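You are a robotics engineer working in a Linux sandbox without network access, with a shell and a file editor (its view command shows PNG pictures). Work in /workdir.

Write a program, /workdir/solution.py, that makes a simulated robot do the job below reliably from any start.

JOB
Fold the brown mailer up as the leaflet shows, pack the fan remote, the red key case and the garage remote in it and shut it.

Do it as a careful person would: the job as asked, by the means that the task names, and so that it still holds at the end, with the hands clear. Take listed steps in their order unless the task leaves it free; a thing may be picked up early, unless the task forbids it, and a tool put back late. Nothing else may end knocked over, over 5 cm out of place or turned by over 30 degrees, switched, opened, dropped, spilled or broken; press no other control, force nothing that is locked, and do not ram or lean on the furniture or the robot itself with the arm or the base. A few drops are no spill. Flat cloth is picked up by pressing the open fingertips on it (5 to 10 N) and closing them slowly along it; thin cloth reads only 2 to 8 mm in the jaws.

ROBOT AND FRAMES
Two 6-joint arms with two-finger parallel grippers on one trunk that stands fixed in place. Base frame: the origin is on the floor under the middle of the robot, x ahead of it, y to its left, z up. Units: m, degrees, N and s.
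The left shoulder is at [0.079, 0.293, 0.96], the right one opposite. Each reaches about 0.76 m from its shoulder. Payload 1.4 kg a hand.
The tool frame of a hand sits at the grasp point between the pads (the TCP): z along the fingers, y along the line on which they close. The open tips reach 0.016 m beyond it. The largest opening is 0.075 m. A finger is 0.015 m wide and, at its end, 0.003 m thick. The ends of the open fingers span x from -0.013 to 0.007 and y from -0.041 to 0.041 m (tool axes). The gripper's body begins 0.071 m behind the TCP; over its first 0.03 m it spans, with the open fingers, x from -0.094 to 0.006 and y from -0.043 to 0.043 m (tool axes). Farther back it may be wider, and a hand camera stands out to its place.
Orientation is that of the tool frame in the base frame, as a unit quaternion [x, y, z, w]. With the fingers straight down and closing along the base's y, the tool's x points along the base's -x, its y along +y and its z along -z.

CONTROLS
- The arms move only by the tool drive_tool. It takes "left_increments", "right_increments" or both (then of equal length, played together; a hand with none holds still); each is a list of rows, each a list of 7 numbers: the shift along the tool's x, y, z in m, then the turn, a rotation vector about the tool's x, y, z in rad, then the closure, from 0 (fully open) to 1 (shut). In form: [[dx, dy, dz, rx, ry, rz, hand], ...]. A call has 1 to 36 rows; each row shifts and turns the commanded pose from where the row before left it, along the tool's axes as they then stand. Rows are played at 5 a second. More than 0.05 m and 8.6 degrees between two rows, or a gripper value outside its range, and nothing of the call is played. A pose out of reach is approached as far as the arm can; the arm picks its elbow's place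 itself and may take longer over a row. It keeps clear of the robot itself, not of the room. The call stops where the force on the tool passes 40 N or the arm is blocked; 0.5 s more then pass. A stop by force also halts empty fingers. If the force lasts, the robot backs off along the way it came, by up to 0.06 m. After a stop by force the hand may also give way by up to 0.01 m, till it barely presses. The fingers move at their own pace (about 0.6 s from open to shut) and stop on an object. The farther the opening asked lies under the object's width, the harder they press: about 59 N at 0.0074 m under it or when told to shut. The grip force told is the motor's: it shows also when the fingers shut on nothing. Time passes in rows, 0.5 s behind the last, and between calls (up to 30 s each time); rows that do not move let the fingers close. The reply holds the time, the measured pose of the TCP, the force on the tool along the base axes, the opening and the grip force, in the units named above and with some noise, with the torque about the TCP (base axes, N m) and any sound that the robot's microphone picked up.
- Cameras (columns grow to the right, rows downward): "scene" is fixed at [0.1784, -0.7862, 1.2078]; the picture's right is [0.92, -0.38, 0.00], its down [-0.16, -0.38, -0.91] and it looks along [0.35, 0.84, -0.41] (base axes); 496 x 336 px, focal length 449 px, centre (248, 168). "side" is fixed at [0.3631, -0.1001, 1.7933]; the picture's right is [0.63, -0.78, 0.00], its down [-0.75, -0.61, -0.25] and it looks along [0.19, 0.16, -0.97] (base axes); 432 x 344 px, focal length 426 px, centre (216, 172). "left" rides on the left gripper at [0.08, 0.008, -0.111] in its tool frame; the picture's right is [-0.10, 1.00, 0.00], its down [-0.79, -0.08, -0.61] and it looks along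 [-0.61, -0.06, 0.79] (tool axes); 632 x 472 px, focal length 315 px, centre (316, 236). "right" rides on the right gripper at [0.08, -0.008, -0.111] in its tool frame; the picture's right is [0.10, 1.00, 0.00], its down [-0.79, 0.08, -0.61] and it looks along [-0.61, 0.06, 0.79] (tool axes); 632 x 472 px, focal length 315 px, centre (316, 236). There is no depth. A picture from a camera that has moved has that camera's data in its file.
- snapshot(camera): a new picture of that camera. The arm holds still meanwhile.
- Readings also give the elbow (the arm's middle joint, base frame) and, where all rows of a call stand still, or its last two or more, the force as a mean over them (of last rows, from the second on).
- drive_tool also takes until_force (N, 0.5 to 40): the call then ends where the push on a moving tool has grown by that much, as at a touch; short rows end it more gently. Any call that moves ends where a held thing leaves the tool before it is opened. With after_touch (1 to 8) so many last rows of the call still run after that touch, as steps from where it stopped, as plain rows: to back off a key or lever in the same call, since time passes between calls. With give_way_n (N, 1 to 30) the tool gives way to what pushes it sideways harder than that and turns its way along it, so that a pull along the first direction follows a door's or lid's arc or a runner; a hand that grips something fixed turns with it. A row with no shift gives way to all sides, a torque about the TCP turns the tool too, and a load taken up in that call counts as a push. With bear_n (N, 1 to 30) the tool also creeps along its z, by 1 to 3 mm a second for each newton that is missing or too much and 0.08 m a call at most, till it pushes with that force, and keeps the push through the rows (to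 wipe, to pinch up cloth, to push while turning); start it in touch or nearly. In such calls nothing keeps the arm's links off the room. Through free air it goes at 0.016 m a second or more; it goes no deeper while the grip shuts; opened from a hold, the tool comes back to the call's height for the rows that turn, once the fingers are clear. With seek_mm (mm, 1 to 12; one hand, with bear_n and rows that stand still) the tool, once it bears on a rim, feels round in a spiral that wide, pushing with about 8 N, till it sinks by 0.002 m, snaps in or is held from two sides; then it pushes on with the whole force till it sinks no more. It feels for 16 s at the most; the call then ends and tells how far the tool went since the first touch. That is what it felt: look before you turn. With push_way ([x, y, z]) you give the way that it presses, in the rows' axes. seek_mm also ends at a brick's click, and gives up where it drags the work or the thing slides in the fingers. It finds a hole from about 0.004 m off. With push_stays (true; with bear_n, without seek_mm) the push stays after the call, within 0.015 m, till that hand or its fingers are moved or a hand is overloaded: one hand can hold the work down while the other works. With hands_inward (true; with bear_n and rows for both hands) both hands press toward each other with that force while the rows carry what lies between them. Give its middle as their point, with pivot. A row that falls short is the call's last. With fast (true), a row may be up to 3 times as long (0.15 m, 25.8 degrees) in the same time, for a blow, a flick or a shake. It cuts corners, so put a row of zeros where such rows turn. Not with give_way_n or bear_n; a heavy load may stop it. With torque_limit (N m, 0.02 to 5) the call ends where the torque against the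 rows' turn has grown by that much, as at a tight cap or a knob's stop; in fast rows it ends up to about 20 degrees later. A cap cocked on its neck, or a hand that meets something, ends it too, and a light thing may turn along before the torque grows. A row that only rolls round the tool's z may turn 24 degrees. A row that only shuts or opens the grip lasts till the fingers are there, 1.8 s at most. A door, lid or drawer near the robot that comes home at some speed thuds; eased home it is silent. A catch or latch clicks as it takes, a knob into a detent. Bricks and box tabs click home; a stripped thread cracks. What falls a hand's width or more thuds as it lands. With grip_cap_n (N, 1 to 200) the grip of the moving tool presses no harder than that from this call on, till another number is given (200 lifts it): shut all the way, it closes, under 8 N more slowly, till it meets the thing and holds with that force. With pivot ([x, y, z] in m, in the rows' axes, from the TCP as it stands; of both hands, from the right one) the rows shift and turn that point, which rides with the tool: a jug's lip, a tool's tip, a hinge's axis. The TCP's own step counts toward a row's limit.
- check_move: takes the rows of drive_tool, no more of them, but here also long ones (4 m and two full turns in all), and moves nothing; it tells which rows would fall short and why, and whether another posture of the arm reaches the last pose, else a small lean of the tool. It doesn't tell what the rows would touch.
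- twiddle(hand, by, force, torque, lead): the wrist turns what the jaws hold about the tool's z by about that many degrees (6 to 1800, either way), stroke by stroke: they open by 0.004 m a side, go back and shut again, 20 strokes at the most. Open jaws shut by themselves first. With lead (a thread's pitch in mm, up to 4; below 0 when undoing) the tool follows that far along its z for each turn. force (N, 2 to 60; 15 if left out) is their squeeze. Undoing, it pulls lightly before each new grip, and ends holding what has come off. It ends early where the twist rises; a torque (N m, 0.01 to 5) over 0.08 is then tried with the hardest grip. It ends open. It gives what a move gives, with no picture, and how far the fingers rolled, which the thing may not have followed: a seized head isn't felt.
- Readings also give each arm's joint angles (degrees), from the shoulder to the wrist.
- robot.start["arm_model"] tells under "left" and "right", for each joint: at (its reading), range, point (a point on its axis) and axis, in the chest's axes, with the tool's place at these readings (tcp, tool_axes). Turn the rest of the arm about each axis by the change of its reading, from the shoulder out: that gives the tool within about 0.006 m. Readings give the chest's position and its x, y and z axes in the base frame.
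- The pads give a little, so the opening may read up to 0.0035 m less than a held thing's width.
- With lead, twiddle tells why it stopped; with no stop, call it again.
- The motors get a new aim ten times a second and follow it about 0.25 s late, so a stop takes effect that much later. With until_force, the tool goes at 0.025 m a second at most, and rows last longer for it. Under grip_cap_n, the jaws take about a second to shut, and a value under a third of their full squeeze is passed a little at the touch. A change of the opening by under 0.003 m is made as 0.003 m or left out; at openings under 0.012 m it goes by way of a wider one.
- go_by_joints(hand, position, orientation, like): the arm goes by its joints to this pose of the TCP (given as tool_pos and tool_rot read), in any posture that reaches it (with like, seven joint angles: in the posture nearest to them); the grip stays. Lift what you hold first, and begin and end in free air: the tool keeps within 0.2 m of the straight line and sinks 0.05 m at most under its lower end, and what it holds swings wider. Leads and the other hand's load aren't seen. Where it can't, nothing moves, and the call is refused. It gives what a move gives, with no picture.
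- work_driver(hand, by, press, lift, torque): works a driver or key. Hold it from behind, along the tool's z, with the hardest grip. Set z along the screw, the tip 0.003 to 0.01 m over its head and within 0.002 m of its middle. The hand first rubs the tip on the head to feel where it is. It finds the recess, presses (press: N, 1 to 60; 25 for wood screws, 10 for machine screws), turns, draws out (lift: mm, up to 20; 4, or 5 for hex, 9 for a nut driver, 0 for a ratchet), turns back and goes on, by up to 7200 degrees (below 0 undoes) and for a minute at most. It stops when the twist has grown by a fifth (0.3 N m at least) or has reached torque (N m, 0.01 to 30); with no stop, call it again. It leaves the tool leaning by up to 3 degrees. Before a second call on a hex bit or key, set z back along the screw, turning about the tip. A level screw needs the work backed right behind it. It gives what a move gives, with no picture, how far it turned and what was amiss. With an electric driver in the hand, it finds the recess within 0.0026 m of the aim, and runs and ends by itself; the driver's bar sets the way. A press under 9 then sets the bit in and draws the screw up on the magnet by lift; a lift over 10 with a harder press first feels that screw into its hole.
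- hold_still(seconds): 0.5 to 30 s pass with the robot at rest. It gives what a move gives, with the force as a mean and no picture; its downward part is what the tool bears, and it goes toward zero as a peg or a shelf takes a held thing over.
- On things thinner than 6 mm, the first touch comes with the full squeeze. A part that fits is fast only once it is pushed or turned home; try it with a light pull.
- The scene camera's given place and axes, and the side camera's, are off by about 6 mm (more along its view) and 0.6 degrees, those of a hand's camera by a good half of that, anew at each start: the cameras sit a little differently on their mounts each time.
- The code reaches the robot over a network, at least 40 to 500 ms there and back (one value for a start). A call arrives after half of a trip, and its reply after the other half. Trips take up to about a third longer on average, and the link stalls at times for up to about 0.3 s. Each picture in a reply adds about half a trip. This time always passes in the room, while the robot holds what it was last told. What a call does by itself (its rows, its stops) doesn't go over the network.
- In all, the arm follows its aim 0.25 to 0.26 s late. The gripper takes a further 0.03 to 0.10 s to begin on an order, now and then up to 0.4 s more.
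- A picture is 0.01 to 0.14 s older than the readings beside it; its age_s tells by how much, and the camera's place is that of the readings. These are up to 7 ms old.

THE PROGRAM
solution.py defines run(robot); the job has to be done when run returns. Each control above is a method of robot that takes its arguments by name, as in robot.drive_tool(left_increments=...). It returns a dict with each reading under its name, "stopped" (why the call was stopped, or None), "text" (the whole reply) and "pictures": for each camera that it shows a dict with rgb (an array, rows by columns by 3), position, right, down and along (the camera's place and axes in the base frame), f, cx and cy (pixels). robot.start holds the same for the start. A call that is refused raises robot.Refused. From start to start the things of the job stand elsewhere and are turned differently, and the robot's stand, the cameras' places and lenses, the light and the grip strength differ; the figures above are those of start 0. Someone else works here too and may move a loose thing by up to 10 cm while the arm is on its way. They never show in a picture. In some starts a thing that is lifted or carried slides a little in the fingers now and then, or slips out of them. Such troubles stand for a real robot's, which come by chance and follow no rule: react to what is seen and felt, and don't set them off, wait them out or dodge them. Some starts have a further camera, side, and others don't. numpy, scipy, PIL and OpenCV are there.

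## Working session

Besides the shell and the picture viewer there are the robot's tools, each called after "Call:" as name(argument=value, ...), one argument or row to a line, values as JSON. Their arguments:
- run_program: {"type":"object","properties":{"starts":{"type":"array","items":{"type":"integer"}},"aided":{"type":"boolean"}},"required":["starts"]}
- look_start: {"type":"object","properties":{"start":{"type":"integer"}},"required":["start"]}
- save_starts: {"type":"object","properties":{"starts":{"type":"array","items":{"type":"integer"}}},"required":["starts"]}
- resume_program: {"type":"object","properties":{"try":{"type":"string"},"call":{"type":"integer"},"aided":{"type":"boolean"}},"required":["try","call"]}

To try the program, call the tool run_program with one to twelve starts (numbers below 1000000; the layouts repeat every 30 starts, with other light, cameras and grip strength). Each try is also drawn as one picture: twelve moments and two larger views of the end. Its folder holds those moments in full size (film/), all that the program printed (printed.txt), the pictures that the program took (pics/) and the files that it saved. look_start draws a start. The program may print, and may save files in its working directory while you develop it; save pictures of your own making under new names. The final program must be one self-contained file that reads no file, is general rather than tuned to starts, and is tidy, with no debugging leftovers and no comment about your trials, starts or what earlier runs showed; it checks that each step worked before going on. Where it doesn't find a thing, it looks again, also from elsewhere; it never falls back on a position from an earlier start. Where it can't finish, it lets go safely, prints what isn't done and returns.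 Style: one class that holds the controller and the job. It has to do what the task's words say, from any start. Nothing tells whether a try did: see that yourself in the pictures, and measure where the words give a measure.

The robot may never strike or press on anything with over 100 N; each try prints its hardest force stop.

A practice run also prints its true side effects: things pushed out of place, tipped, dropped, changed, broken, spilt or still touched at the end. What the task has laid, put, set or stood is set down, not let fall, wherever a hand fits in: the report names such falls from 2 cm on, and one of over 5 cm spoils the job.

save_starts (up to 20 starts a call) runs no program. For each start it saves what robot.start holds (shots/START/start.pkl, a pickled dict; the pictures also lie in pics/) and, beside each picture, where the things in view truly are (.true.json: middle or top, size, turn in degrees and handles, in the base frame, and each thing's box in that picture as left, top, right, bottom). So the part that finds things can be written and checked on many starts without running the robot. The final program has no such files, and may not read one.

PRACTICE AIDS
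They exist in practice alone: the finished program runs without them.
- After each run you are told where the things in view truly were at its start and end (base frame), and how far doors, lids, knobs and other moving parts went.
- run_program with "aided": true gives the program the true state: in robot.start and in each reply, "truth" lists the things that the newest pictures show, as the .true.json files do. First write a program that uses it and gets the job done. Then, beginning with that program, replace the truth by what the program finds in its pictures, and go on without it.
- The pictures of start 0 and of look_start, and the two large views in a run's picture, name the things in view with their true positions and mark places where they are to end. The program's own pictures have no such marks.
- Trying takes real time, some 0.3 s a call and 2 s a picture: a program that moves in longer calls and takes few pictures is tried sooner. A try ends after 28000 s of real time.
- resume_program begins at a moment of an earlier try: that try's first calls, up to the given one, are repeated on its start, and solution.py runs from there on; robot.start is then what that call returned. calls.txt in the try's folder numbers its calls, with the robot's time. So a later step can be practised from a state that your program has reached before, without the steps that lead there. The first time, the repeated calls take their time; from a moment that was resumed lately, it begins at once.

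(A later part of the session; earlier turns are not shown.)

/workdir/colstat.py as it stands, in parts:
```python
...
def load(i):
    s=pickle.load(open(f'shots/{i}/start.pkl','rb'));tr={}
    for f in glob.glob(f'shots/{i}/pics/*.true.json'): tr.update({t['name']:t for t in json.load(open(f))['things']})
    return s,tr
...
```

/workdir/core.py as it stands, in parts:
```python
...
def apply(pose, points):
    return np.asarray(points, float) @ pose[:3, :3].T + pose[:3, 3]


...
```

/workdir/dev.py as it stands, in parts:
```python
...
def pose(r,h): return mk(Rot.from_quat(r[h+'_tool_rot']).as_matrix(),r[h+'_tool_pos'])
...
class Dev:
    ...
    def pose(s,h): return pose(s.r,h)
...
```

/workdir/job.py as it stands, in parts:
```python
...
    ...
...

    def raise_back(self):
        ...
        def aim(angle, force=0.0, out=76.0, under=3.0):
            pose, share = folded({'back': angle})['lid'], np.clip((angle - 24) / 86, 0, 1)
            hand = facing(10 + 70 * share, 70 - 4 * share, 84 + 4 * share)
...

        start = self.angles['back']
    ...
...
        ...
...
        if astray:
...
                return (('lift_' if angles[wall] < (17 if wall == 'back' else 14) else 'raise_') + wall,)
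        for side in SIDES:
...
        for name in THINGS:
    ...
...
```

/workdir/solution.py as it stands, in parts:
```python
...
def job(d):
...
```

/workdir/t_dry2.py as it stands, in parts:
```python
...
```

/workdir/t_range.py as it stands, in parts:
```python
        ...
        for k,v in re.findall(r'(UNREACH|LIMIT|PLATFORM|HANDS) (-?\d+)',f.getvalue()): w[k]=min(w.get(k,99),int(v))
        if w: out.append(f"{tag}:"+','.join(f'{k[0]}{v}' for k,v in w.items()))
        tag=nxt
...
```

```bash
        self.pick(name, side, pose, hand)
        aim = self.way_to(spot, hand, 0)[2]
        self.carry(side, [raised(aim, 26)])
        self.set_down(side, aim)
        self.things[name] = spot

    def park(self):
        """Bring both hands up and out of the way, to where they see the mailer."""
        self.travel({side: [raised(self.aim[side], max(0, 130 - self.where(side)[2])),
                            aim_in(WORKPLACE, (-60, side * 230, 170), facing(-45 * side, 10), OPEN)] for side in SIDES}, grip_cap_n=200)

    def retreat(self):
        """After a mishap: put back what a hand carries, let go of the card and back off."""
        for side in SIDES:
            self.take_over(side)
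            with suppress(RuntimeError):
                if side in self.taken_from:
                    here, back = self.aim[side]._replace(width=0), self.taken_from[side]
                    height = max(26, here.pose[2, 3] - back.pose[2, 3], 85 * (np.abs(self.where(side)[:2]).max() < 130))
                    self.carry(side, [raised(here, back.pose[2, 3] + height - here.pose[2, 3]), raised(back, height)])
                    self.set_down(side, back)
            with suppress(RuntimeError):
                opened = self.aim[side]._replace(width=min(OPEN, self.read_width(side) + 16))
                self.move({side: [opened] * 3 + [backed(opened, 35 * (self.where(side)[2] < 100))]}, step=12)

    # ---- bringing the blank to where the hands can fold it --------------------------------------

    def choose_site(self):
        """Square in front of the robot: the floor on the table, the lid clear of what stands behind it.

        The front wall's edge lies well on the table or well beyond it, so that a finger can get at it.
        """
        strip, x = np.abs(GRID[0, :, 1] + 15) < 70, GRID[:, 0, 0]
        edge = x[self.table[:, strip].all(1).argmax()]
        far = x[((self.bare[:, strip].mean(1) < 0.7) & (x > 600)).argmax()]
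        best = min(range(372, 420, 2), key=lambda middle: abs(middle - 385) + 9 * max(0, edge + 62 - middle)
                   + 3 * max(0, middle + 293 - far) + 2 * max(0, 24 - abs(middle - 129 - edge)))
        self.tell(f'edge {edge} far {far} best {best}')
        return frame(position=(best, -15, TABLE))

    def room_needed(self):
        """Each cell's distance from where the mailer will pass on the way to its site and the fingers will work."""
        angle = heading_of(self.box)
        way = [frame(rz(angle), position) for position in np.linspace(self.box[:3, 3], self.site[:3, 3], 12)]
        way += [self.site @ frame(rz(turned)) for turned in np.linspace(angle, 0, 25)]
        fingers = [oblong(-55, 35, -280, 280), oblong(70, 175, -230, 0), oblong(-175, 0, -140, 0)]
        if ('outer', LEFT) in self.locked:
            fingers = [oblong(-120, 110, -150, 150)]
        return clearance(~np.any([footprint(self.site, fingers)] + [self.covered(box, []) for box in way], 0))

    def in_the_way(self):
        room = self.room_needed()
        return [name for name, (length, width) in THINGS.items() if name not in self.packed
                and room[footprint(self.things[name], [oblong(-length / 2, length / 2, -width / 2, width / 2)])].min(initial=99) < 9]

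    def drag(self):
        """Press two fingertips on the blank, slide it to its site and turn it as far as one stroke goes."""
        turned = np.clip(-1.2 * heading_of(self.box), -50, 50)
        middle = apply(self.box, (25, 0, 0))
        stops = [self.box, frame(self.box[:3, :3], self.site[:3, 3])]
        stops += [stops[1] @ frame(rz(angle)) for angle in np.linspace(0, turned, 2 + int(abs(turned) / 10))[1:]]
        paths = {}
        for side in SIDES:
            spot = apply(inverse(self.box), middle + rz(-turned / 2) @ (0, side * 125, 2))
            if self.angles['back'] > 8:
                spot = np.array([10, side * 135, 2])
            points = [apply(stop, spot) for stop in stops]

            def aim(point, force=(0, 0, 0)):
                reach = point - self.chain[side]['points'][0]
                tilt = np.interp(np.linalg.norm(reach[:2]), [400, 620], [15, 42])
                return aim_in(np.eye(4), point, facing(np.degrees(np.arctan2(reach[1], reach[0])), tilt), 0, force)

            paths[side] = [raised(aim(points[0]), 90), raised(aim(points[0]), 20), aim(points[0]), aim(points[0], -7 * UP)]
            for a, b in zip(points, points[1:]):
                force = 4.5 * (b - a) / max(4, np.linalg.norm(b - a)) - 7 * UP
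                paths[side] += [aim(a + 0.1 * (b - a), force), aim(b, force)]
            paths[side] += [paths[side][-1], aim(points[-1]), raised(aim(points[-1]), 50)]
        self.travel({side: path[:2] for side, path in paths.items()}, grip_cap_n=200)
        self.confirm()
        self.move({side: path[2:] for side, path in paths.items()}, step=9)
        self.box = stops[1] @ frame(rz(0.6 * turned))
''')
sub("CELL = 5\n","SLANTS = ((0, 0), (0, 10), (0, -10), (12, 10), (-12, -10), (12, -10), (-12, 10))\nCELL = 5\n")
open('/workdir/prep.py','w').write(s)
E
cat > job.py <<'E'
from prep import *

CARRIAGE = np.array([5.0, 0.0, -62.0])
EARS = ('front ear', 'back ear')


class Job(Prep):
    def __init__(self, robot):
        super().__init__(robot)
        self.taken_from, self.packed = {}, []
        self.tries = Counter()

    # ---- holding the mailer ---------------------------------------------------------------------

    def hold_floor(self, side, x=0.0, y=25.0, hand=facing(0, 30), press=20.0, width=50.0):
        self.travel({side: self.at((x, side * y, 130), hand, width)}, grip_cap_n=200)
        self.confirm()
        self.move({side: self.at((x, side * y, 15), hand, width)})
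        self.move({side: [self.at((x, side * y, 1), hand, width), self.at((x, side * y, 2), hand, width, -press * UP)]}, step=6)

    def withdraw(self, side, by=90.0):
        self.move({side: [raised(self.aim[side], 0), raised(self.aim[side], by)]})

    def hold_wall(self, side):
        def aim(height, width, press=0.0):
            return self.at((-15, side * 89.7, height), facing(0, 52), width, -press * UP, point=TIP)

        self.travel({side: [self.at((-30, side * 170, 130), facing(0, 52), 40, point=TIP), aim(100, 40)]}, grip_cap_n=200)
        self.confirm()
        self.move({side: aim(46, 40)}, step=12)
        self.settle(side)
        self.move({side: [aim(46, 0)] * 6 + [aim(46, 0, 10)]}, grip_cap_n=35)
        if not 6 < self.read_width(side) < 16:
            raise RuntimeError('the fingers missed the side wall')

    def let_go(self, side):
        aim = raised(self.aim[side], 0)
        self.move({side: [aim] + [aim._replace(width=34)] * 3 + [raised(aim._replace(width=34), 65)]}, step=12)
        self.travel({side: self.at((-30, side * 200, 130), facing(0, 45), 40, point=TIP)})

    def shift(self):
        """Take the mailer by its front wall and slide it back to its site."""
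        def aim(box, side, width):
            angle = self.angles['front']
            tip = apply(folded({'front': angle})['front'], (-98, side * 42, CARD / 2))
            return aim_in(box, tip, ry(angle - 90) @ facing(-90 * side, 27), width, point=TIP)

        side = next((side for side in (RIGHT, LEFT) if self.within_reach(side, [aim(self.box, side, 30)])), RIGHT)
        start, end = aim(self.box, side, 30), aim(self.site, side, 0)
        self.travel({side: [raised(backed(start, 45), 50), backed(start, 45)]}, grip_cap_n=200)
        self.confirm()
        self.move({side: start}, step=10)
        self.settle(side)
        self.move({side: [start._replace(width=0)] * 6}, grip_cap_n=25)
        self.move({side: end}, step=8, swing=3)
        self.settle(side)
        self.move({side: [end._replace(width=30)] * 3 + [backed(end._replace(width=30), 50)]}, step=12)
        self.box = self.site

    # ---- folding --------------------------------------------------------------------------------

    def pinch_up(self, side, hand, crease, outward, length, angle, end, ahead=18):
        """Take a panel between its crease and its edge and tip it up about the crease."""
        crease, outward = np.array([*crease, 0.0]), np.array([*outward, 0.0])
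        axis, finger, press = np.cross(outward, UP), -np.sign(hand[:, 1] @ outward), 15.0
        tilt = max(-2.5, angle - ahead)
        span = length * np.cos(np.radians(angle - tilt))
        wide = OPEN if tilt < 0 else span + 11

        def inner(inside, height, tilt, width, force=0.0):
            return self.at(crease - inside * outward + height * UP, turn(axis, tilt) @ hand, width, -force * UP, finger)

        def landed(width, height, force=0.0):
            aim = inner(9 - (wide - width) / 2 if tilt < 0 else 5, height + 2, tilt, width, force)
            return aim._replace(point=aim.point - [0, finger * 14 * (tilt < 0), 0])

        self.travel({side: [raised(backed(landed(wide, 7), 30), 55), backed(landed(wide, 7), 30)]}, grip_cap_n=200)
        self.confirm()
        self.move({side: landed(wide, 7)}, step=12)
        self.settle(side)
        self.move({side: [landed(wide, -1), landed(wide, 0.5, press)]}, step=4)
        self.move({side: [landed(width, 0.5, press) for width in (*np.linspace(wide, span, 4)[1:], span, span)]})
        self.move({side: [landed(span, 0.5, press)._replace(width=span - 18)] * 4}, grip_cap_n=11)
        width = self.read_width(side)
        inside = (crease - self.where(side, inner(0, 0, tilt, width).point)) @ outward
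        self.move({side: [inner(inside, 2, t, width, press)._replace(width=span - 18) for t in (tilt, end)]}, swing=3)
        self.wait(3)
        self.peek(f'pinch w {width:.1f} inside {inside:.1f} -> {self.read_width(side):.1f}')
        opened = min(OPEN, width + 14)
        self.move({side: [inner(inside, 2, end, width, press * 0.7)._replace(width=opened)] * 3}, grip_cap_n=200)
        self.move({side: inner(inside, 2, end, width)._replace(width=opened)})
        self.move({side: [backed(self.aim[side], 35), raised(backed(self.aim[side], 35), 35)]})

    def lift_back(self):
        angle = self.angles['back']
        self.pinch_up(RIGHT, facing(90), (59, -115), (1, 0), 60, angle, np.clip(angle + 36, 28, 52), ahead=6)
        return [{'back': 15}]

    def raise_back(self):
        """Lift the lid with the shut fingers under it, close to its crease."""
        def aim(angle, force=0.0, out=76.0, under=3.0):
            pose, share = folded({'back': angle})['lid'], np.clip((angle - 24) / 86, 0, 1)
            hand = facing(10 + 70 * share, 70 - 4 * share, 84 + 4 * share)
            return self.at(apply(pose, (138, -out, -under)), hand, 0, force * pose[:3, 2], point=TIP)

        start = self.angles['back']
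        self.travel({RIGHT: raised(aim(start, 0, 175, 12), 90)})
        self.hold_floor(LEFT, -32, 45, facing(0, 40), 24)
        self.move({RIGHT: aim(start, 0, 175, 12)})
        self.move({RIGHT: [aim(start, 0, 76, 12)] + [aim(angle, angle / 32) for angle in np.linspace(start, 116, 14)]}, step=14)
        self.wait(7)
        self.peek('back')
        self.move({RIGHT: [aim(angle, max(0, angle - 65) / 16) for angle in np.linspace(110, 50, 7)] + [aim(50, 0, 175, 6)]})
        self.withdraw(RIGHT, 60)
        self.withdraw(LEFT)
        return [{'back': 58, ('wing', RIGHT): 12}, {'back': start}]

    def lift_front(self):
        angle = self.angles['front']
        tilt, end = (0, 30) if angle < 5 else (25, 40)
        self.pinch_up(RIGHT, facing(90, tilt), (-59, -50), (-1, 0), 63, angle, end)
        return [{'front': 18}]

    def raise_front(self):
        """Hook a finger under the front wall's edge and, once the wall has passed it, push on its outer face."""
        def aim(angle, force=0.0):
            hand, pose = ry(-np.interp(angle, [70, 110], [20, 0])) @ facing(90, 30), folded({'front': angle})['front']
            normal, way = pose[:3, 2], hand @ UP
            way = way - max(0.0, way @ normal) * (normal - pose[:3, 0])
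            tip = apply(pose, (-122, -66, CARD / 2)) - CARD * normal + 13 * way / np.linalg.norm(way)
            return self.at(tip, hand, OPEN, force * normal, 1)

        first = self.angles['front']
        start = aim(first)._replace(pose=frame(position=self.box[:3, :3] @ (-15, 0, 0)) @ aim(first).pose)
        self.travel({RIGHT: raised(start, 60)})
        self.hold_floor(LEFT, 10, 35, facing(-90, 35))
        self.move({RIGHT: start})
        self.move({RIGHT: [aim(angle, angle / 20) for angle in np.linspace(first, 114, 16)]}, step=12)
        self.wait(6)
        self.peek('front')
        self.move({RIGHT: [aim(angle, max(0, angle - 70) / 8) for angle in np.linspace(114, 50, 8)]}, step=12)
        self.withdraw(RIGHT)
        self.withdraw(LEFT)
        return [{'front': 62}, {'front': first}]

    def fold_ears(self, side):
        """Push the ears of one side round with the shut fingers."""
        hand, ears = facing(-90 * side, 52), [(ear, side) for ear in EARS if self.angles[ear, side] < 78]
        self.travel({side: self.at((-30, side * 220, 130), facing(-60 * side, 40))})
        self.hold_floor(-side)
        for ear in ears:
            wall = PANELS[ear][0]
            way, end = (1, 152) if wall == 'back' else (-1, 144)

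            def aim(angle, force=0.0):
                pose = folded({wall: self.angles[wall], ear: angle})[ear]
                return self.at(apply(pose, (way * 87, side * 128, -4)), hand, 0, force * pose[:3, 2], point=TIP)

            start = self.at((way * 112, side * 128, 26), hand, point=TIP)
            self.move({side: [raised(backed(start, 60), 50), backed(start, 60), start]})
            self.move({side: [aim(angle, angle / 60) for angle in np.linspace(0, end, 11)]}, step=12)
            self.wait(5)
            self.peek('ear')
            self.move({side: [aim(130, 1.2), aim(105, 0.4), aim(80), backed(aim(80), 60)]})
        self.withdraw(-side, 120)
        return [{ear: 86 for ear in ears}, {ear: 40 for ear in ears}]

    def lift_side(self, side):
        angle = self.angles['inner', side] + self.angles['top', side] + self.angles['outer', side]
        self.pinch_up(side, facing(0, 23), (-12, side * 163.2), (0, side), 60, angle, 37)
        return [{('inner', side): 16}]

    def raise_side(self, side):
        """Plough under a side's lifted edge with the shut fingers and push its outer wall up."""
        def aim(out, height, push=0.0):
            return self.at((0, side * out, height), rx(-48 * side) @ facing(0, 20), 0, (0, -side * push, 0.4 * push), -side)

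        self.travel({side: aim(238, 110)})
        if side == RIGHT:
            self.hold_floor(LEFT)
        else:
            self.hold_wall(RIGHT)
        self.move({side: aim(238, 10)})
        self.settle(side)
        self.move({side: [aim(216, 10), aim(204, 24, 1), aim(186, 36, 1)]}, step=8)
        self.move({side: [aim(160, 42, 1.5), aim(135, 45, 2), aim(110, 47, 3), aim(88, 47, 4)]}, step=10)
        self.wait(5)
        self.peek('side')
        self.move({side: [aim(105, 47, 1), aim(135, 45), backed(aim(135, 45), 40)]})
        if side == RIGHT:
            self.withdraw(LEFT, 120)
        else:
            self.let_go(RIGHT)
        return [{('outer', side): 54, ('inner', side): 24}, {('outer', side): 0, ('inner', side): 15}]

    def brace(self):
        """Stand the front and back walls upright and leave the left hand holding both by their left ears.

        It grips the back ear and lays its fingers down on the front ear, while the right hand holds the front wall.
        """
        def wall(angle, width=0.0, press=0.0):
            tip = apply(folded({'front': angle})['front'], (-95, -42, CARD / 2))
            return self.at(tip, ry(angle - 90) @ facing(90, 27), width, -press * UP, point=TIP)

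        def ear(angle, bend, width=0.0, press=0.0):
            name = 'back ear', LEFT
            move = folded({'back': angle, name: bend})[name] @ inverse(folded({'back': 88, name: 90})[name])
            aim = self.at(apply(move, (33, 90, 34)), move[:3, :3] @ facing(0, 55), width, -press * UP, point=TIP)
            return aim._replace(point=np.array([5.0, 0.0, -28.0]))

        front, back, bend = self.angles['front'], self.angles['back'], self.angles['back ear', LEFT]
        starts = {LEFT: ear(back, bend, 30), RIGHT: wall(front, 30)}
        self.travel({side: [raised(backed(aim, 45), 50), backed(aim, 45)] for side, aim in starts.items()}, grip_cap_n=200)
        self.confirm()
        self.move(starts, step=10)
        for side in SIDES:
            self.settle(side)
        self.move({side: [aim._replace(width=0)] * 6 for side, aim in starts.items()}, grip_cap_n=25)
        self.peek(f'grips {self.read_width(1):.1f} {self.read_width(-1):.1f}')
        if not all(1 < self.read_width(side) < 6 for side in SIDES):
            raise RuntimeError('the fingers missed the front wall or the back ear')
        shares = np.linspace(0, 1, 8)
        self.move({RIGHT: [wall(front + t * (91 - front), 0, 4 + 6 * t) for t in shares]}, step=6, swing=4)
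        self.move({LEFT: [ear(back + t * (88 - back), bend + t * (90 - bend), 0, 2 * t) for t in shares]}, step=6, swing=4)
        self.move({LEFT: ear(89, 90, 0, 16)})
        self.move({RIGHT: [wall(91), wall(91, 30), wall(91, 30), backed(wall(91, 30), 50), raised(backed(wall(91, 30), 50), 60)]})
        self.travel({RIGHT: self.at((-20, -210, 170), rx(40) @ facing(0, 25), 50)})
        self.angles.update({'front': 88, 'back': 89, ('back ear', LEFT): 90})
        self.look({'front': 88, 'back': 89})

    def unbrace(self):
        opened = raised(self.aim[LEFT], 1)._replace(width=24)
        self.move({LEFT: [raised(self.aim[LEFT], 0), opened, opened, raised(backed(opened, 20), 15), raised(backed(opened, 40), 70)]}, step=12)

    def roll(self, side):
        """Roll an inner wall over its ears, squeeze it upright and press its top till the tabs click."""
        def rolled(total, force=(0, 0)):
            bend = (total - 90) / 2
            pose = folded({('outer', side): 90, ('top', side): bend, ('inner', side): bend})['inner', side]
            tip = apply(pose, (0, side * 205, -1.5))
            lean = np.interp(total, [120, 150, 180, 210, 240, 270], [55, 50, 30, 15, 5, 0])
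            width = (94.7 - side * tip[1]) / np.cos(np.radians(lean)) - 1.5 if total >= 150 else 62
            return self.at(tip, rx(-lean * side) @ facing(0, 25), width, (0, -side * force[0], -force[1]), -side)

        def upright(lean, width, press=0.0):
            return self.at((0, side * 89.7, 24), rx(-lean * side) @ facing(0, 25), width, -press * UP, point=TIP)

        def astride(height, width, press=0.0):
            return self.at((38, side * 89.5, height), facing(0, 48), width, -press * UP, point=TIP)._replace(point=CARRIAGE)

        face = apply(folded(self.angles)['inner', side], (0, side * 205, -16))
        outside = self.at(face, rx(-55 * side) @ facing(0, 25), 62, finger=-side)
        self.move({side: [raised(backed(outside, 30), 20), outside]}, grip_cap_n=15)
        self.move({side: rolled(120)}, step=12)
        self.move({side: [rolled(total, (1.5, 2)) for total in np.linspace(120, 265, 16)]}, step=8, swing=5)
        self.peek('265')
        clicks = self.clicks
        self.move({side: upright(-10, self.aim[side].width + 12)}, swing=4)
        self.move({side: [upright(-10, 0, 3)] * 10}, grip_cap_n=45)
        self.peek(f'squeezed {self.read_width(side):.1f}')
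        self.move({side: [upright(-5, 0), upright(-3, 13), upright(0, 13), astride(30, 13)]}, swing=5)
        self.move({side: [astride(28, 0)] * 6}, grip_cap_n=7)
        for press in (12, 19, 26):
            self.move({side: [astride(20, 0, press)] * 3}, step=4)
            self.peek(f'press {press} {self.read_width(side):.1f}')
            if self.clicks > clicks:
                break
        self.move({side: [astride(20, 13, 17)] * 5}, step=4)
        self.peek('seated')

    def roll_side(self, side):
        if side == RIGHT:
            self.brace()
            self.roll(RIGHT)
            self.unbrace()
        else:
            self.travel({LEFT: self.at((-20, 210, 170), rx(-40) @ facing(0, 25), 50)})
            self.hold_wall(RIGHT)
            self.roll(LEFT)
            self.let_go(RIGHT)
        opened = raised(self.aim[side], 2)._replace(width=30)
        self.move({side: [raised(self.aim[side], 0), opened, opened, raised(backed(opened, 30), 20), raised(backed(opened, 50), 70)]})
        sprung = {('outer', side): 52, ('top', side): 54, ('inner', side): 62}
        return [{name: 90 for name in self.held_by(side)}, sprung if side == LEFT else {**sprung, 'front': 55, 'back': 50}]

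    @staticmethod
    def held_by(side):
        """The creases that a side's tabs hold square."""
        return ['front', 'back'] + [(name, side) for name in ('outer', 'top', 'inner', *EARS)]

    # ---- packing --------------------------------------------------------------------------------

    def slot(self, side, name):
        """Where across the mailer a thing goes, and how high: beside those that are in, or else on them."""
        taken = [apply(inverse(self.box) @ self.things[other], np.c_[oblong(*np.outer(THINGS[other], (-0.5, 0.5)).ravel()), np.zeros(4)])[:, 1]
                 for other in self.packed]
        for y in side * np.r_[50, -50, 0, 2, -2, 4, -4, 45:-50:-5]:
            if all(max(corners.min() - y, y - corners.max()) > THINGS[name][1] / 2 + 4 for corners in taken):
                return y, CARD
        return 0, CARD + 17

    def pack(self, name):
        """Carry a thing low to the mailer, see how it sits in the fingers and set it down inside."""
        grip = next((grip for grip in self.grips(name, PACKING_TILTS) if grip[0] * apply(inverse(self.box), grip[1][:3, 3])[1] > 0), None)
        if grip is None:
            return self.put_aside(name)
        side, pose, hand = grip
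        self.pick(name, side, pose, hand)
        x, y, _ = self.where(side)
        way = [frame(position=(-5, side * 190, height)) for height in (26, 84)]
        if x > 0 and side * y < 190:
            way.insert(0, frame(self.box[:3, :3].T @ pose[:3, :3], (x, side * 190, 26)))
        self.carry(side, [self.way_to(self.box @ stop, hand, 0)[2] for stop in way])
        held = self.true_pose(side) @ inverse(self.way_to(np.eye(4), hand, 0)[2].pose)
        seen, found = self.find(name, [self.view(HAND[side])], held, 27)
        slid = np.clip((inverse(held) @ seen)[0, 3], -25, 25) if found > 12 else 0
        self.tell(f'held {name} {found:.0f} {(inverse(held) @ seen)[:2, 3]} {heading_of(inverse(held) @ seen):.0f}')
        y, z = self.slot(side, name)
        lean = np.clip(y / 5, -10, 10)
        aim = self.at((2 - slid, y, z + 5 + abs(lean) / 3), rx(lean) @ hand)
        self.carry(side, [raised(aim, 84 - z)])
        self.things[name] = self.box @ frame(position=(2, y, z))
        self.set_down(side, aim)

    def inside(self, name):
        x, y, _ = apply(inverse(self.box), self.things[name][:3, 3])
        return abs(x) < 40 and abs(y) < 70

    # ---- shutting -------------------------------------------------------------------------------

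    def bend_flap(self):
        """Grip the tuck flap and bend it as far as the wrist goes."""
        def aim(angle, width=0.0):
            move = folded({'back': 90, 'lid': lid - angle / 6, 'flap': angle})['flap'] @ inverse(folded({'back': 90})['flap'])
            return self.at(apply(move, (59, -40, 207)), move[:3, :3] @ facing(90, 40), width, point=TIP)

        lid, first = self.angles['lid'], self.angles['flap']
        start = aim(first, 50)
        self.hold_wall(LEFT)
        self.travel({RIGHT: backed(start, 70)}, grip_cap_n=200)
        self.move({RIGHT: start}, step=12)
        self.move({RIGHT: [start._replace(width=0)] * 6}, grip_cap_n=25)
        self.move({RIGHT: [aim(angle) for angle in np.linspace(first, 90, 12)]}, swing=5)
        self.wait(6)
        self.peek(f'bent {self.read_width(RIGHT):.1f}')
        self.move({RIGHT: [aim(70), aim(54), aim(54, 30), aim(54, 30), backed(aim(54, 30), 60)]}, swing=5)
        self.let_go(LEFT)
        return [{'flap': 49}, {'flap': first}]

    def crease_flap(self):
        """Pinch the bent flap toward the lid, well past square, since it springs back."""
        def aim(angle, force=0.0, off=0.0):
            pose = folded({'back': 90, 'flap': angle})['flap']
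            tip = apply(pose, (272.5, -25, -1.5 - off))
            width = min(OPEN, 60 - tip[0] + np.interp(angle, [70, 110], [20, 0]))
            return self.at(tip, facing(90, 35), width, force * pose[:3, 2], 1)

        first = self.angles['flap']
        self.hold_wall(LEFT)
        self.travel({RIGHT: [self.at((10, -170, 240), facing(90, 35), OPEN), raised(aim(first, 0, 12), 30)]}, grip_cap_n=20)
        self.move({RIGHT: aim(first, 0, 12)})
        self.move({RIGHT: [aim(angle, 4) for angle in np.linspace(first, 143, 10)]}, step=6)
        self.wait(6)
        self.peek(f'flap {self.read_width(RIGHT):.1f}')
        self.move({RIGHT: [aim(115, 1.5), aim(95), aim(85, 0, 8), raised(aim(85, 0, 8), 50)]})
        self.travel({RIGHT: self.at((0, -200, 230), facing(90, 35), OPEN)})
        self.let_go(LEFT)
        return [{'flap': 87}, {'flap': first}]

    def crease_wing(self, side):
        """Sweep a wing round with one finger and pinch it toward the lid."""
        name = 'wing', side

        def aim(angle, force=0.0, off=0.0):
            give = force * np.interp(angle, [0, 30, 60, 100], [3, 7, 6, 0])
            pose = folded({'back': 90, name: angle})[name]
            tip = apply(pose, (177, side * np.interp(angle, [60, 120], [122, 116]), -2.5 - off)) - (give, 0, 0)
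            width = min(60, 60 - tip[0] + np.interp(angle, [60, 110], [30, 0]))
            return self.at(tip, facing(-90 * side, np.interp(angle, [0, 100], [56, 69])), width, force * pose[:3, 2], -side)

        first = self.angles[name]
        self.hold_wall(-side)
        self.travel({side: [self.at((10, side * 220, 200), facing(-90 * side, 50), 50), backed(aim(first, 0, 16), 50)]}, grip_cap_n=20)
        self.move({side: aim(first, 0, 16)})
        self.move({side: [aim(angle, 2) for angle in np.linspace(first, 152, 17)]}, step=8)
        self.wait(6)
        self.peek(f'wing {self.read_width(side):.1f}')
        self.move({side: [aim(125, 1), aim(105), aim(85, 0, 8), backed(aim(85, 0, 8), 70)]})
        self.let_go(-side)
        return [{name: 89}, {name: first}]

    def shut_lid(self):
        """Steer the lid down with the flap pinched to it till the flap is in, then press it home."""
        def inward(lid):
            return folded({'back': 90, 'lid': lid})['lid'][:3, 2]

        def steer(lid, push=0.0, flap=116.0, off=0.0, loose=0.0):
            poses, pitch = folded({'back': 90, 'lid': lid, 'flap': flap}), ry(-0.55 * lid)
            tip = apply(poses['flap'], (264.5, -10, -1.5 - off))
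            width = (apply(poses['lid'], (200, 0, 0)) - tip) @ inward(lid) / (pitch[:, 0] @ inward(lid)) - 1.5
            force = push * inward(lid) - (not off) * poses['lid'][:3, 0]
            return self.at(tip, pitch @ facing(90, 35), width + loose, force, 1)

        def press(lid, force):
            pose = folded({'back': 90, 'lid': lid})['lid']
            return self.at(apply(pose, (216, -10, 0)), facing(90, 35), 50, force * inward(lid), -1)

        push, lid = 0.0, min(60, self.angles['lid'])
        start = steer(lid, 0, self.angles['flap'], 12, 16)
        self.travel({RIGHT: [self.at((10, -170, 240), facing(90, 35), 50), raised(start, 40)]}, grip_cap_n=20)
        self.confirm()
        self.move({RIGHT: start})
        self.move({RIGHT: steer(lid)}, step=5)
        for goal in [goal for goal in (12, 24, 36, 48, 58, 66, 72, 72) if goal > lid]:
            self.move({RIGHT: [steer(angle, push + (angle - lid) / 30) for angle in np.linspace(lid, goal, 4)[1:]]}, step=7)
            push, lid = push + (goal - lid) / 30 + 0.8 * self.lag(RIGHT, inward(goal))[1], goal
            self.peek(f'lid {goal} push {push:.1f} w {self.read_width(RIGHT):.1f}', goal > 50)
        self.move({RIGHT: press(73, push)}, step=7)
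        self.move({RIGHT: [press(lid, push + 1) for lid in (80, 85, 90)] + [press(90, 12)] * 3}, step=5)
        self.wait(6)
        self.peek('pressed')
        self.withdraw(RIGHT)
        return [{'lid': 90, 'flap': 90}, {'lid': 54, 'flap': 75}]

    # ---- the job --------------------------------------------------------------------------------

    def next_step(self):
        """The first step that is not done yet, with its arguments; None when all are."""
        angles, (distance, turned) = self.angles, offset_between(self.site, self.box)
        if angles['lid'] > 84:
            return None
        flat, formed = angles['back'] < 8 and not self.tries['lift_back',], ('outer', LEFT) in self.locked
        astray = distance > (8 if flat else 30) or abs(turned) > (2.5 if flat else 8)
        if astray or not formed:
            for name in self.in_the_way():
                return 'put_aside', name
        if astray:
            return ('drag',) if angles['front'] < 36 else ('shift',)
        for wall in ('back', 'front'):
            if angles[wall] < 36:
                return (('lift_' if angles[wall] < 15 else 'raise_') + wall,)
        for side in SIDES:
            if min(angles[ear, side] for ear in EARS) < 72 and angles['outer', side] < 30:
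                return 'fold_ears', side
        for side in (RIGHT, LEFT):
            if ('outer', side) not in self.locked:
                lifted = sum(angles[name, side] for name in ('outer', 'top', 'inner'))
                return 'roll_side' if angles['outer', side] > 35 else 'raise_side' if lifted > 13 else 'lift_side', side
        for name in THINGS:
            if name not in self.packed:
                return 'pack', name
        if angles['flap'] < 78 and angles['lid'] < 30:
            return ('bend_flap',) if angles['flap'] < 35 else ('crease_flap',)
        for side in (RIGHT, LEFT):
            if angles['wing', side] < 80 and angles['lid'] < 30:
                return 'crease_wing', side
        return ('shut_lid',)

    def take_step(self, step, *arguments):
        """Do a step, clear the view and see what came of it."""
        try:
            guesses = getattr(self, step)(*arguments)
        except RuntimeError as trouble:
            print(f'{step}: {trouble}')
            guesses = None
            self.retreat()
        with suppress(RuntimeError):
            self.park()
        self.look(*guesses or ())
        if step == 'roll_side' and self.angles['outer', arguments[0]] > 80:
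            self.locked.update(self.held_by(*arguments))
            self.angles.update(dict.fromkeys(self.locked, 90.0))
        if step in ('put_aside', 'pack'):
            self.locate(*arguments)
            if step == 'pack' and self.inside(*arguments):
                self.packed += arguments

    def work(self):
        while step := self.next_step():
            self.tries[step] += 1
            if self.tries[step] > (16 if step == ('drag',) else 6):
                raise RuntimeError(f'{step[0]} did not succeed')
            self.take_step(*step)
E
python3 - <<'E'
s=open('/workdir/rig.py').read()
s=s.replace("from prep import *","from job import *")
s=s.replace("""    def mark(s,tag):""","""    def peek(s,text,look=True):
        if s.dry or not look or not s.peeks: return s.tell('. '+text)
        first=len(s.robot.log)
        for c in s.fixed[-s.peeks:]: s.robot.snapshot(camera=c)
        a={NAMES[k[13:]]:t['now'] for k,t in s.robot.fresh.items() if 'now' in t and k[13:] in NAMES};T=s.true_of('mailer')
        d='' if T is None or s.gauge is None else f"d{(inverse(s.box)@s.gauge@T)[:2,3].round()} {heading_of(inverse(s.box)@s.gauge@T):.0f} tilt {s.robot.truth['brown mailer']['tilt']}"
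        s.tell(f". [{first}] {text}: {showang({k:v for k,v in a.items() if abs(v-s.angles[k])>4})} {d}")
    def confirm(s):
        s.hush=True
        try: super().confirm()
        finally: s.hush=False
    def take_step(s,*step):
        s.mark(f"{sum(s.tries.values()):02d}",step);super().take_step(*step)
        if s.until and s.until(s,step): raise SystemExit
    def locate(s,name):
        if not s.dry: super().locate(name)
    def find(s,name,views,pose,radius):
        return (pose,99) if s.dry else super().find(name,views,pose,radius)
    def views_of(s,p): return [] if s.dry else super().views_of(p)
    def mark(s,tag,step=''):""")
s=s.replace("print('== mark',tag,'call'","print('==',tag,*step,'call'").replace("dry=False;gauge=None","hush=False;peeks=1;until=None;dry=False;gauge=None").replace("('robot','began','quiet')","('robot','began','quiet','until','peeks')")
s=s.replace("        v=super().view(camera,picture)\n","        if s.dry: return None\n        v=super().view(camera,picture)\n")
s=s.replace("        s.tell(f'[{first}] t{","        if not s.hush or offset_between(before['box'],s.box)[0]>3.5: s.tell('?'*s.hush+f'[{first}] t{")
s=s.replace("if m.min()<2: s.low('LIMIT'","if m.min()<-1: s.low('LIMIT'")
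s=s.replace("""    if dry: b.settle=lambda *a,**k:None
    return b""","""    if dry: b.settle=lambda *a,**k:None;b.true_pose=lambda h,j=None:b.aim[h].pose;b.read_width=lambda h:{'pick':41,'carry':41,'set_down':41,'hold_wall':10,'brace':2.5,'pinch_up':58}.get(sys._getframe(1).f_code.co_name,2.5)
    return b
def trial(robot,job,resume=None,**settings):
    "runs job(d) with all prints going to trace.txt"
    out=sys.stdout;sys.stdout=open('trace.txt','w',buffering=1);d=make(Job,robot,resume);d.quiet=('sight',);d.__dict__.update(settings);end='ok'
    try: job(d)
    except SystemExit: end='until'
    except Exception as e: traceback.print_exc(limit=-6,file=sys.stdout);end=repr(e)
    finally: d.mark('end');d.save();sys.stdout=out
    print(end,' '.join(f"{k[0]}{''.join(str(a)[:3] for a in k[1:])}:{v}" for k,v in d.tries.items() if v>1),'| last',list(d.tries)[-1:])
def whole(d):
    d.survey();d.site=d.choose_site();d.tell('box','mailer')
    for n in THINGS: d.tell(n,n)
    d.work()""")
open('/workdir/rig.py','w').write(s)
E
cat > t_dry2.py <<'E'
from rig import *
import io,contextlib
def dry_job(x0=385,y0=-15,yaw=0,mode=True,things=None):
    d=make(Job,Fake(3),dry=mode);d.site=d.box=frame(rz(yaw),(x0,y0,TABLE));d.site=d.box.copy();d.bare=(GRID[...,0]>250)&(GRID[...,0]<720)&(np.abs(GRID[...,1])<440)
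    d.things=things or {'red key case':frame(rz(20),(480,-300,TABLE)),'fan remote':frame(rz(-37),(500,250,TABLE)),'garage remote':frame(rz(0),(420,350,TABLE))}
    d.in_the_way=lambda:[]
    d.park();return d
if __name__=='__main__':
    d=dry_job(*eval(sys.argv[1]));d.quiet=('.',);d.work()
E
python3 t_dry2.py "385,-15,0,'touch'" 2>&1 | cut -c1-230 | sed 's/call [0-9]* t.*//'
```

```text
== 01 lift_back 
  WARN 9 touch r RO 1 fing+1
  WARN 10 touch r RO 1 fing+1
== 02 raise_back 
  WARN 17 TABLE -3 ('right', 'plate')
  WARN 18 TABLE -3 ('right', 'plate'); touch r RW -1 fing-1; touch r LID 3 fing+1
== 03 lift_front 
  WARN 31 touch r floor 3 fing-1
  WARN 32 touch r floor 3 fing-1
  WARN 34 UNREACH -7 ('right', array([ 38.,  44.,  67.,  88.,  72., -54.]))
== 04 raise_front 
  WARN 40 touch r FW -0 fing+1
== 05 fold_ears 1 
  WARN 51 touch l LFE -1 fing-1
  WARN 55 touch l LW 2 fing+1; touch l LBE -1 fing+1
== 06 fold_ears -1 
  WARN 65 touch r RFE -1 fing-1
  WARN 69 touch r RBE -1 fing-1
== 07 lift_side -1 
  WARN 81 touch r RFE 1 fing+1; touch r RBE 2 fing+1; touch r RO -0 fing+1
  WARN 82 touch r RFE 1 fing+1; touch r RBE 2 fing+1; touch r RO -0 fing+1
  WARN 83 touch r RFE -1 fing+1
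== 08 raise_side -1 
  WARN 90 touch r RI 1 fing-1
== 09 roll_side -1 
  WARN 98 touch l LBE -2 fing-1; touch r FW -1 fing-1
  WARN 99 touch l LBE -2 fing-1; touch r FW -1 fing-1
  WARN 100 touch l LBE -2 fing-1
  WARN 101 touch l LBE 1 fing+1
  WARN 102 touch l LBE 1 fing+1; touch r FW 1 fing+1
  WARN 103 touch l LBE 1 fing+1
  WARN 104 touch l LFE 3 fing-1; touch l LBE -1 fing-1
  WARN 105 touch l LFE 3 fing-1; touch l LBE -1 fing-1; touch r RI -1 fing-1; touch r RO 2 fing-1; touch r RT -1 fing-1
  WARN 106 touch l LFE 3 fing-1; touch l LBE -1 fing-1; touch r RT -1 fing-1; touch r RI -1 fing-1; touch r RO 2 fing-1; touch r RW -1 plate; touch r RFE -0 fing-1; touch r RBE -0 fing-1
  WARN 107 touch l LFE 3 fing-1; touch l LBE -1 fing-1; touch r RFE 1 fing-1; touch r RBE 1 fing-1; touch r RW 2 plate
  WARN 108 touch l LFE 3 fing-1; touch l LBE -1 fing-1; touch r RFE -1 fing-1; touch r RBE -1 fing-1
  WARN 109 touch l LFE 3 fing-1; touch l LBE -1 fing-1; touch r RFE -0 fing-1; touch r RBE -0 fing-1
  WARN 110 touch l LFE 3 fing-1; touch l LBE -1 fing-1; touch r RBE 0 fing-1
  WARN 111 touch l LFE 3 fing-1; touch l LBE -1 fing-1; touch r RBE 0 fing-1
  WARN 112 touch l LFE 3 fing-1; touch l LBE -1 fing-1; touch r RBE 0 fing-1
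  WARN 113 touch l LFE 3 fing-1; touch l LBE -1 fing-1; touch r RBE 0 fing-1
  WARN 114 touch l LFE 3 fing-1; touch l LBE -1 fing-1; touch r RFE 0 fing-1; touch r RBE -1 fing-1
  WARN 115 touch l LFE 3 fing-1; touch l LBE -1 fing-1; touch r RFE 1 fing-1; touch r RBE 1 fing-1
  WARN 116 touch r RFE 1 fing-1; touch r RBE 1 fing-1; touch r RO -1 fing-1
== 10 lift_side 1 
  WARN 125 touch l LBE 0 fing-1; touch l LFE -1 fing-1; touch l LO -0 fing-1
  WARN 126 touch l LFE -1 fing-1; touch l LBE 0 fing-1; touch l LO -0 fing-1
  WARN 127 touch l LFE -1 fing-1; touch l FW 1 fing-1
== 11 raise_side 1 
  WARN 132 touch r RFE -1 fing-1; touch r RO 1 fing-1; touch r RT -1 fing-1; touch r RI 2 fing+1
  WARN 133 touch r RFE -1 fing-1; touch r RO 1 fing-1; touch r RT -1 fing-1; touch r RI 2 fing+1
  WARN 134 touch r RFE -1 fing-1; touch r RO 1 fing-1; touch r RT -1 fing-1; touch r RI 2 fing+1; touch l LI 1 fing+1
  WARN 135 touch r RFE -1 fing-1; touch r RO 1 fing-1; touch r RT -1 fing-1; touch r RI 2 fing+1
  WARN 137 touch r RFE -1 fing-1; touch r RO 1 fing-1; touch r RT -1 fing-1; touch r RI 2 fing+1
  WARN 138 touch r RFE -1 fing-1; touch r RO 1 fing-1; touch r RT -1 fing-1; touch r RI 2 fing+1
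== 12 roll_side 1 
  WARN 144 touch r RFE -1 fing-1; touch r RO 1 fing-1; touch r RT -1 fing-1; touch r RI 2 fing+1
  WARN 145 touch r RFE -1 fing-1; touch r RO 1 fing-1; touch r RT -1 fing-1; touch r RI 2 fing+1
  WARN 146 touch r RFE -1 fing-1; touch r RO 1 fing-1; touch r RT -1 fing-1; touch r RI 2 fing+1; touch l LI -1 fing+1; touch l LO 2 fing+1; touch l LT -1 fing+1
  WARN 147 touch l LT -1 fing+1; touch l LI -1 fing+1; touch r RFE -1 fing-1; touch r RO 1 fing-1; touch r RT -1 fing-1; touch r RI 2 fing+1; touch l LO 2 fing+1; touch l LFE -0 fing+1
  WARN 148 touch l LFE 1 fing+1; touch r RFE -1 fing-1; touch r RO 1 fing-1; touch r RT -1 fing-1; touch r RI 2 fing+1
  WARN 149 touch l LFE -1 fing+1; touch l LBE 2 fing+1; touch r RFE -1 fing-1; touch r RO 1 fing-1; touch r RT -1 fing-1; touch r RI 2 fing+1
  WARN 150 touch l LFE -0 fing+1; touch l LBE 0 fing-1; touch r RFE -1 fing-1; touch r RO 1 fing-1; touch r RT -1 fing-1; touch r RI 2 fing+1
  WARN 151 touch l LBE -1 fing-1; touch r RFE -1 fing-1; touch r RO 1 fing-1; touch r RT -1 fing-1; touch r RI 2 fing+1
  WARN 152 touch l LBE -1 fing-1; touch r RFE -1 fing-1; touch r RO 1 fing-1; touch r RT -1 fing-1; touch r RI 2 fing+1
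  WARN 153 touch l LBE -1 fing-1; touch r RFE -1 fing-1; touch r RO 1 fing-1; touch r RT -1 fing-1; touch r RI 2 fing+1
  WARN 154 touch l LBE -1 fing-1; touch r RFE -1 fing-1; touch r RO 1 fing-1; touch r RT -1 fing-1; touch r RI 2 fing+1
  WARN 155 touch l LFE 1 fing+1; touch l LBE 0 fing+1; touch r RFE -1 fing-1; touch r RO 1 fing-1; touch r RT -1 fing-1; touch r RI 2 fing+1
  WARN 156 touch l LFE 2 fing+1; touch r RFE -1 fing-1; touch r RO 1 fing-1; touch r RT -1 fing-1; touch r RI 2 fing+1
  WARN 157 touch l LFE 2 fing+1
  WARN 158 touch l LFE 2 fing+1; touch l LO -1 fing+1
== 13 pack red key case 
  160 hover red key case 99 0.0 0.0
  165 held red key case 99 [0. 0.] -0
  WARN 169 touch r RT 0 fing-1; touch r RI 0 fing-1
  WARN 170 touch r RT 2 fing-1; touch r RI 2 fing-1
== 14 pack fan remote 
  172 hover fan remote 99 0.0 0.0
  177 held fan remote 99 [0. 0.] 0
  WARN 181 touch l LT 0 fing+1; touch l LI 0 fing+1
  WARN 182 touch l LT 2 fing+1; touch l LI 2 fing+1
== 15 pack garage remote 
  184 hover garage remote 99 0.0 0.0
  189 held garage remote 99 [0. 0.] 0
== 16 bend_flap 
  WARN 198 touch l LFE -1 fing-1; touch l LO 1 fing+1; touch l LT -1 fing-1; touch l LI 2 fing-1
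  WARN 199 touch l LFE -1 fing-1; touch l LO 1 fing+1; touch l LT -1 fing-1; touch l LI 2 fing-1
  WARN 200 touch l LFE -1 fing-1; touch l LO 1 fing+1; touch l LT -1 fing-1; touch l LI 2 fing-1
  WARN 201 touch l LFE -1 fing-1; touch l LO 1 fing+1; touch l LT -1 fing-1; touch l LI 2 fing-1; touch r TF -1 fing-1
  WARN 202 touch l LFE -1 fing-1; touch l LO 1 fing+1; touch l LT -1 fing-1; touch l LI 2 fing-1; touch r TF -1 fing-1; touch r LID 2 fing+1
  WARN 204 touch l LFE -1 fing-1; touch l LO 1 fing+1; touch l LT -1 fing-1; touch l LI 2 fing-1; touch r LID 3 fing+1; touch r TF -1 fing-1
  WARN 205 touch l LFE -1 fing-1; touch l LO 1 fing+1; touch l LT -1 fing-1; touch l LI 2 fing-1
== 17 crease_flap 
  WARN 210 touch l LFE -1 fing-1; touch l LO 1 fing+1; touch l LT -1 fing-1; touch l LI 2 fing-1
  WARN 211 touch l LFE -1 fing-1; touch l LO 1 fing+1; touch l LT -1 fing-1; touch l LI 2 fing-1
  WARN 212 touch l LFE -1 fing-1; touch l LO 1 fing+1; touch l LT -1 fing-1; touch l LI 2 fing-1
  WARN 213 touch l LFE -1 fing-1; touch l LO 1 fing+1; touch l LT -1 fing-1; touch l LI 2 fing-1; touch r TF -1 fing+1; touch r LID 1 fing-1
  WARN 215 touch l LFE -1 fing-1; touch l LO 1 fing+1; touch l LT -1 fing-1; touch l LI 2 fing-1; touch r LID 1 fing-1; touch r TF -1 fing+1
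  WARN 216 touch l LFE -1 fing-1; touch l LO 1 fing+1; touch l LT -1 fing-1; touch l LI 2 fing-1
  WARN 217 touch l LFE -1 fing-1; touch l LO 1 fing+1; touch l LT -1 fing-1; touch l LI 2 fing-1
== 18 crease_wing -1 
  WARN 222 touch l LFE -1 fing-1; touch l LO 1 fing+1; touch l LT -1 fing-1; touch l LI 2 fing-1
  WARN 223 touch l LFE -1 fing-1; touch l LO 1 fing+1; touch l LT -1 fing-1; touch l LI 2 fing-1
  WARN 224 touch l LFE -1 fing-1; touch l LO 1 fing+1; touch l LT -1 fing-1; touch l LI 2 fing-1
  WARN 225 touch l LFE -1 fing-1; touch l LO 1 fing+1; touch l LT -1 fing-1; touch l LI 2 fing-1; touch r RW -1 fing+1; touch r LID 1 fing-1; touch r TF 2 fing+1
  WARN 227 touch l LFE -1 fing-1; touch l LO 1 fing+1; touch l LT -1 fing-1; touch l LI 2 fing-1; touch r LID 1 fing-1; touch r RW 1 fing-1
  WARN 228 touch l LFE -1 fing-1; touch l LO 1 fing+1; touch l LT -1 fing-1; touch l LI 2 fing-1
== 19 crease_wing 1 
  WARN 233 touch r RFE -1 fing-1; touch r RO 1 fing-1; touch r RT -1 fing-1; touch r RI 2 fing+1
  WARN 234 touch r RFE -1 fing-1; touch r RO 1 fing-1; touch r RT -1 fing-1; touch r RI 2 fing+1
  WARN 235 touch r RFE -1 fing-1; touch r RO 1 fing-1; touch r RT -1 fing-1; touch r RI 2 fing+1
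  WARN 236 touch l LW -1 fing-1; touch r RFE -1 fing-1; touch r RO 1 fing-1; touch r RT -1 fing-1; touch r RI 2 fing+1; touch l LID 1 fing+1; touch l TF 2 fing-1
  WARN 238 touch l LID 1 fing+1; touch l LW 1 fing+1; touch r RFE -1 fing-1; touch r RO 1 fing-1; touch r RT -1 fing-1; touch r RI 2 fing+1
  WARN 239 touch r RFE -1 fing-1; touch r RO 1 fing-1; touch r RT -1 fing-1; touch r RI 2 fing+1
== 20 shut_lid 
  WARN 244 touch r TF -1 fing+1; touch r LID 0 fing-1
  WARN 245 touch r LID -1 fing-1; touch r TF -1 fing+1
  WARN 246 touch r TF -1 fing-1
  WARN 247 touch r TF -1 fing-1
  WARN 248 touch r TF -1 fing-1
```

```bash
cd /workdir && python3 - <<'E'
def sub(f,a,b):
    s=open(f).read();assert s.count(a)==1,(f,a,s.count(a));open(f,'w').write(s.replace(a,b))
sub('job.py',"""            return self.at(apply(pose, (138, -out, -under)), hand, 0, force * pose[:3, 2], point=TIP)
""","""            tip = apply(pose, (138, -out, -under))
            return self.at((*tip[:2], max(17, tip[2])), hand, 0, force * pose[:3, 2], point=TIP)
""")
sub('job.py',"angles[wall] < 15 else","angles[wall] < (17 if wall == 'back' else 14) else")
sub('job.py',"return [{'back': 15}]","return [{'back': 18}]")
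E
cat > t_range2.py <<'E'
from t_dry2 import *
import re
for a in eval(sys.argv[1]):
    f=io.StringIO()
    with contextlib.redirect_stdout(f):
        d=dry_job(*a);d.quiet=('.',);d.next_step0=d.next_step
        import job;oh=job.offset_between
        try: d.work()
        except Exception as e: print('EXC',e)
    out=[]
    for part in f.getvalue().split('== ')[1:]:
        w={}
        for k,v in re.findall(r'(UNREACH|LIMIT|PLATFORM|HANDS|TABLE) (-?\d+)',part): w[k]=min(w.get(k,99),int(v))
        if w: out.append(part.split(' call')[0][3:].replace(' ','')+':'+','.join(f'{k[0]}{v}' for k,v in w.items()))
    print(a,' '.join(out),re.findall('EXC.*',f.getvalue()))
E
time python3 t_range2.py "[(385,-15,0),(365,-15,0),(410,-15,0),(430,-15,0),(385,-40,0),(385,15,0),(385,-15,8),(385,-15,-8)]"
```

```text
(385, -15, 0) raise_back:T6 lift_front:U-7 []
(365, -15, 0) raise_back:P8,T6 lift_front:U-4 raise_side1:P9 roll_side1:P9 bend_flap:P9 crease_flap:P9 crease_wing-1:P9 crease_wing1:P9 []
(410, -15, 0) raise_back:T6 lift_front:U-11 []
(430, -15, 0) raise_back:T6 lift_front:U-14 []
(385, -40, 0) raise_back:T6 lift_front:U-6 []
(385, 15, 0) raise_back:T6 lift_front:U-9 []
(385, -15, 8) raise_back:U-18,T6 lift_front:U-10 bend_flap:P9 crease_flap:P9 crease_wing-1:P9 []
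(385, -15, -8) raise_back:T6 lift_front:U-4 raise_side1:P9 roll_side1:P9 crease_wing1:P9 []
real	0m55.175s
user	0m54.421s
sys	0m0.131s
```

```bash
cd /workdir && df -h . | tail -1; du -sh runs; ls runs/074_start14/pics | head -8; ls runs/074_start14/pics | wc -l; du -sh runs/074_start14/pics; free -g | head -2; nproc
```

```text
/dev/vda        252G  3.3G   78G   5% /
1.6G	runs
000_left.json
000_left.png
000_right.json
000_right.png
000_scene.json
000_scene.png
000_side.json
000_side.png
74
14M	runs/074_start14/pics
               total        used        free      shared  buff/cache   available
Mem:               3           0           3           0           0           3
2
```

```bash
cd /workdir && ls runs/074_start14/pics | sed -n 9,20p | tr '\n' ' '; ls runs/071*/pics | head -14 | tr '\n' ' '; python3 - <<'E'
import pickle,cv2,glob,numpy as np
L=pickle.load(open('/workdir/runs/074_start14/log.pkl','rb'))
F=sorted(glob.glob('/workdir/runs/074_start14/pics/*.png'))
for e in L[:4]+L[-2:]:
    print(e['call'],e['cam'],[f.split('/')[-1] for f in F if (im:=cv2.imread(f)[:,:,::-1]).shape==e['pic']['rgb'].shape and (im==e['pic']['rgb']).all()])
E
```

```text
002_scene.json 002_scene.png 003_side.json 003_side.png 004_left.json 004_left.png 005_right.json 005_right.png 007_left.json 007_left.png 008_right.json 008_right.png 513_side.json 513_side.png 516_side.json 516_side.png 517_scene.json 517_scene.png 519_side.json 519_side.png 520_scene.json 520_scene.png 522_side.json 522_side.png 523_scene.json 523_scene.png 2 scene ['002_scene.png']
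3 side ['003_side.png']
4 left ['004_left.png']
5 right ['005_right.png']
45 side ['053_side.png']
46 left ['054_left.png']
```

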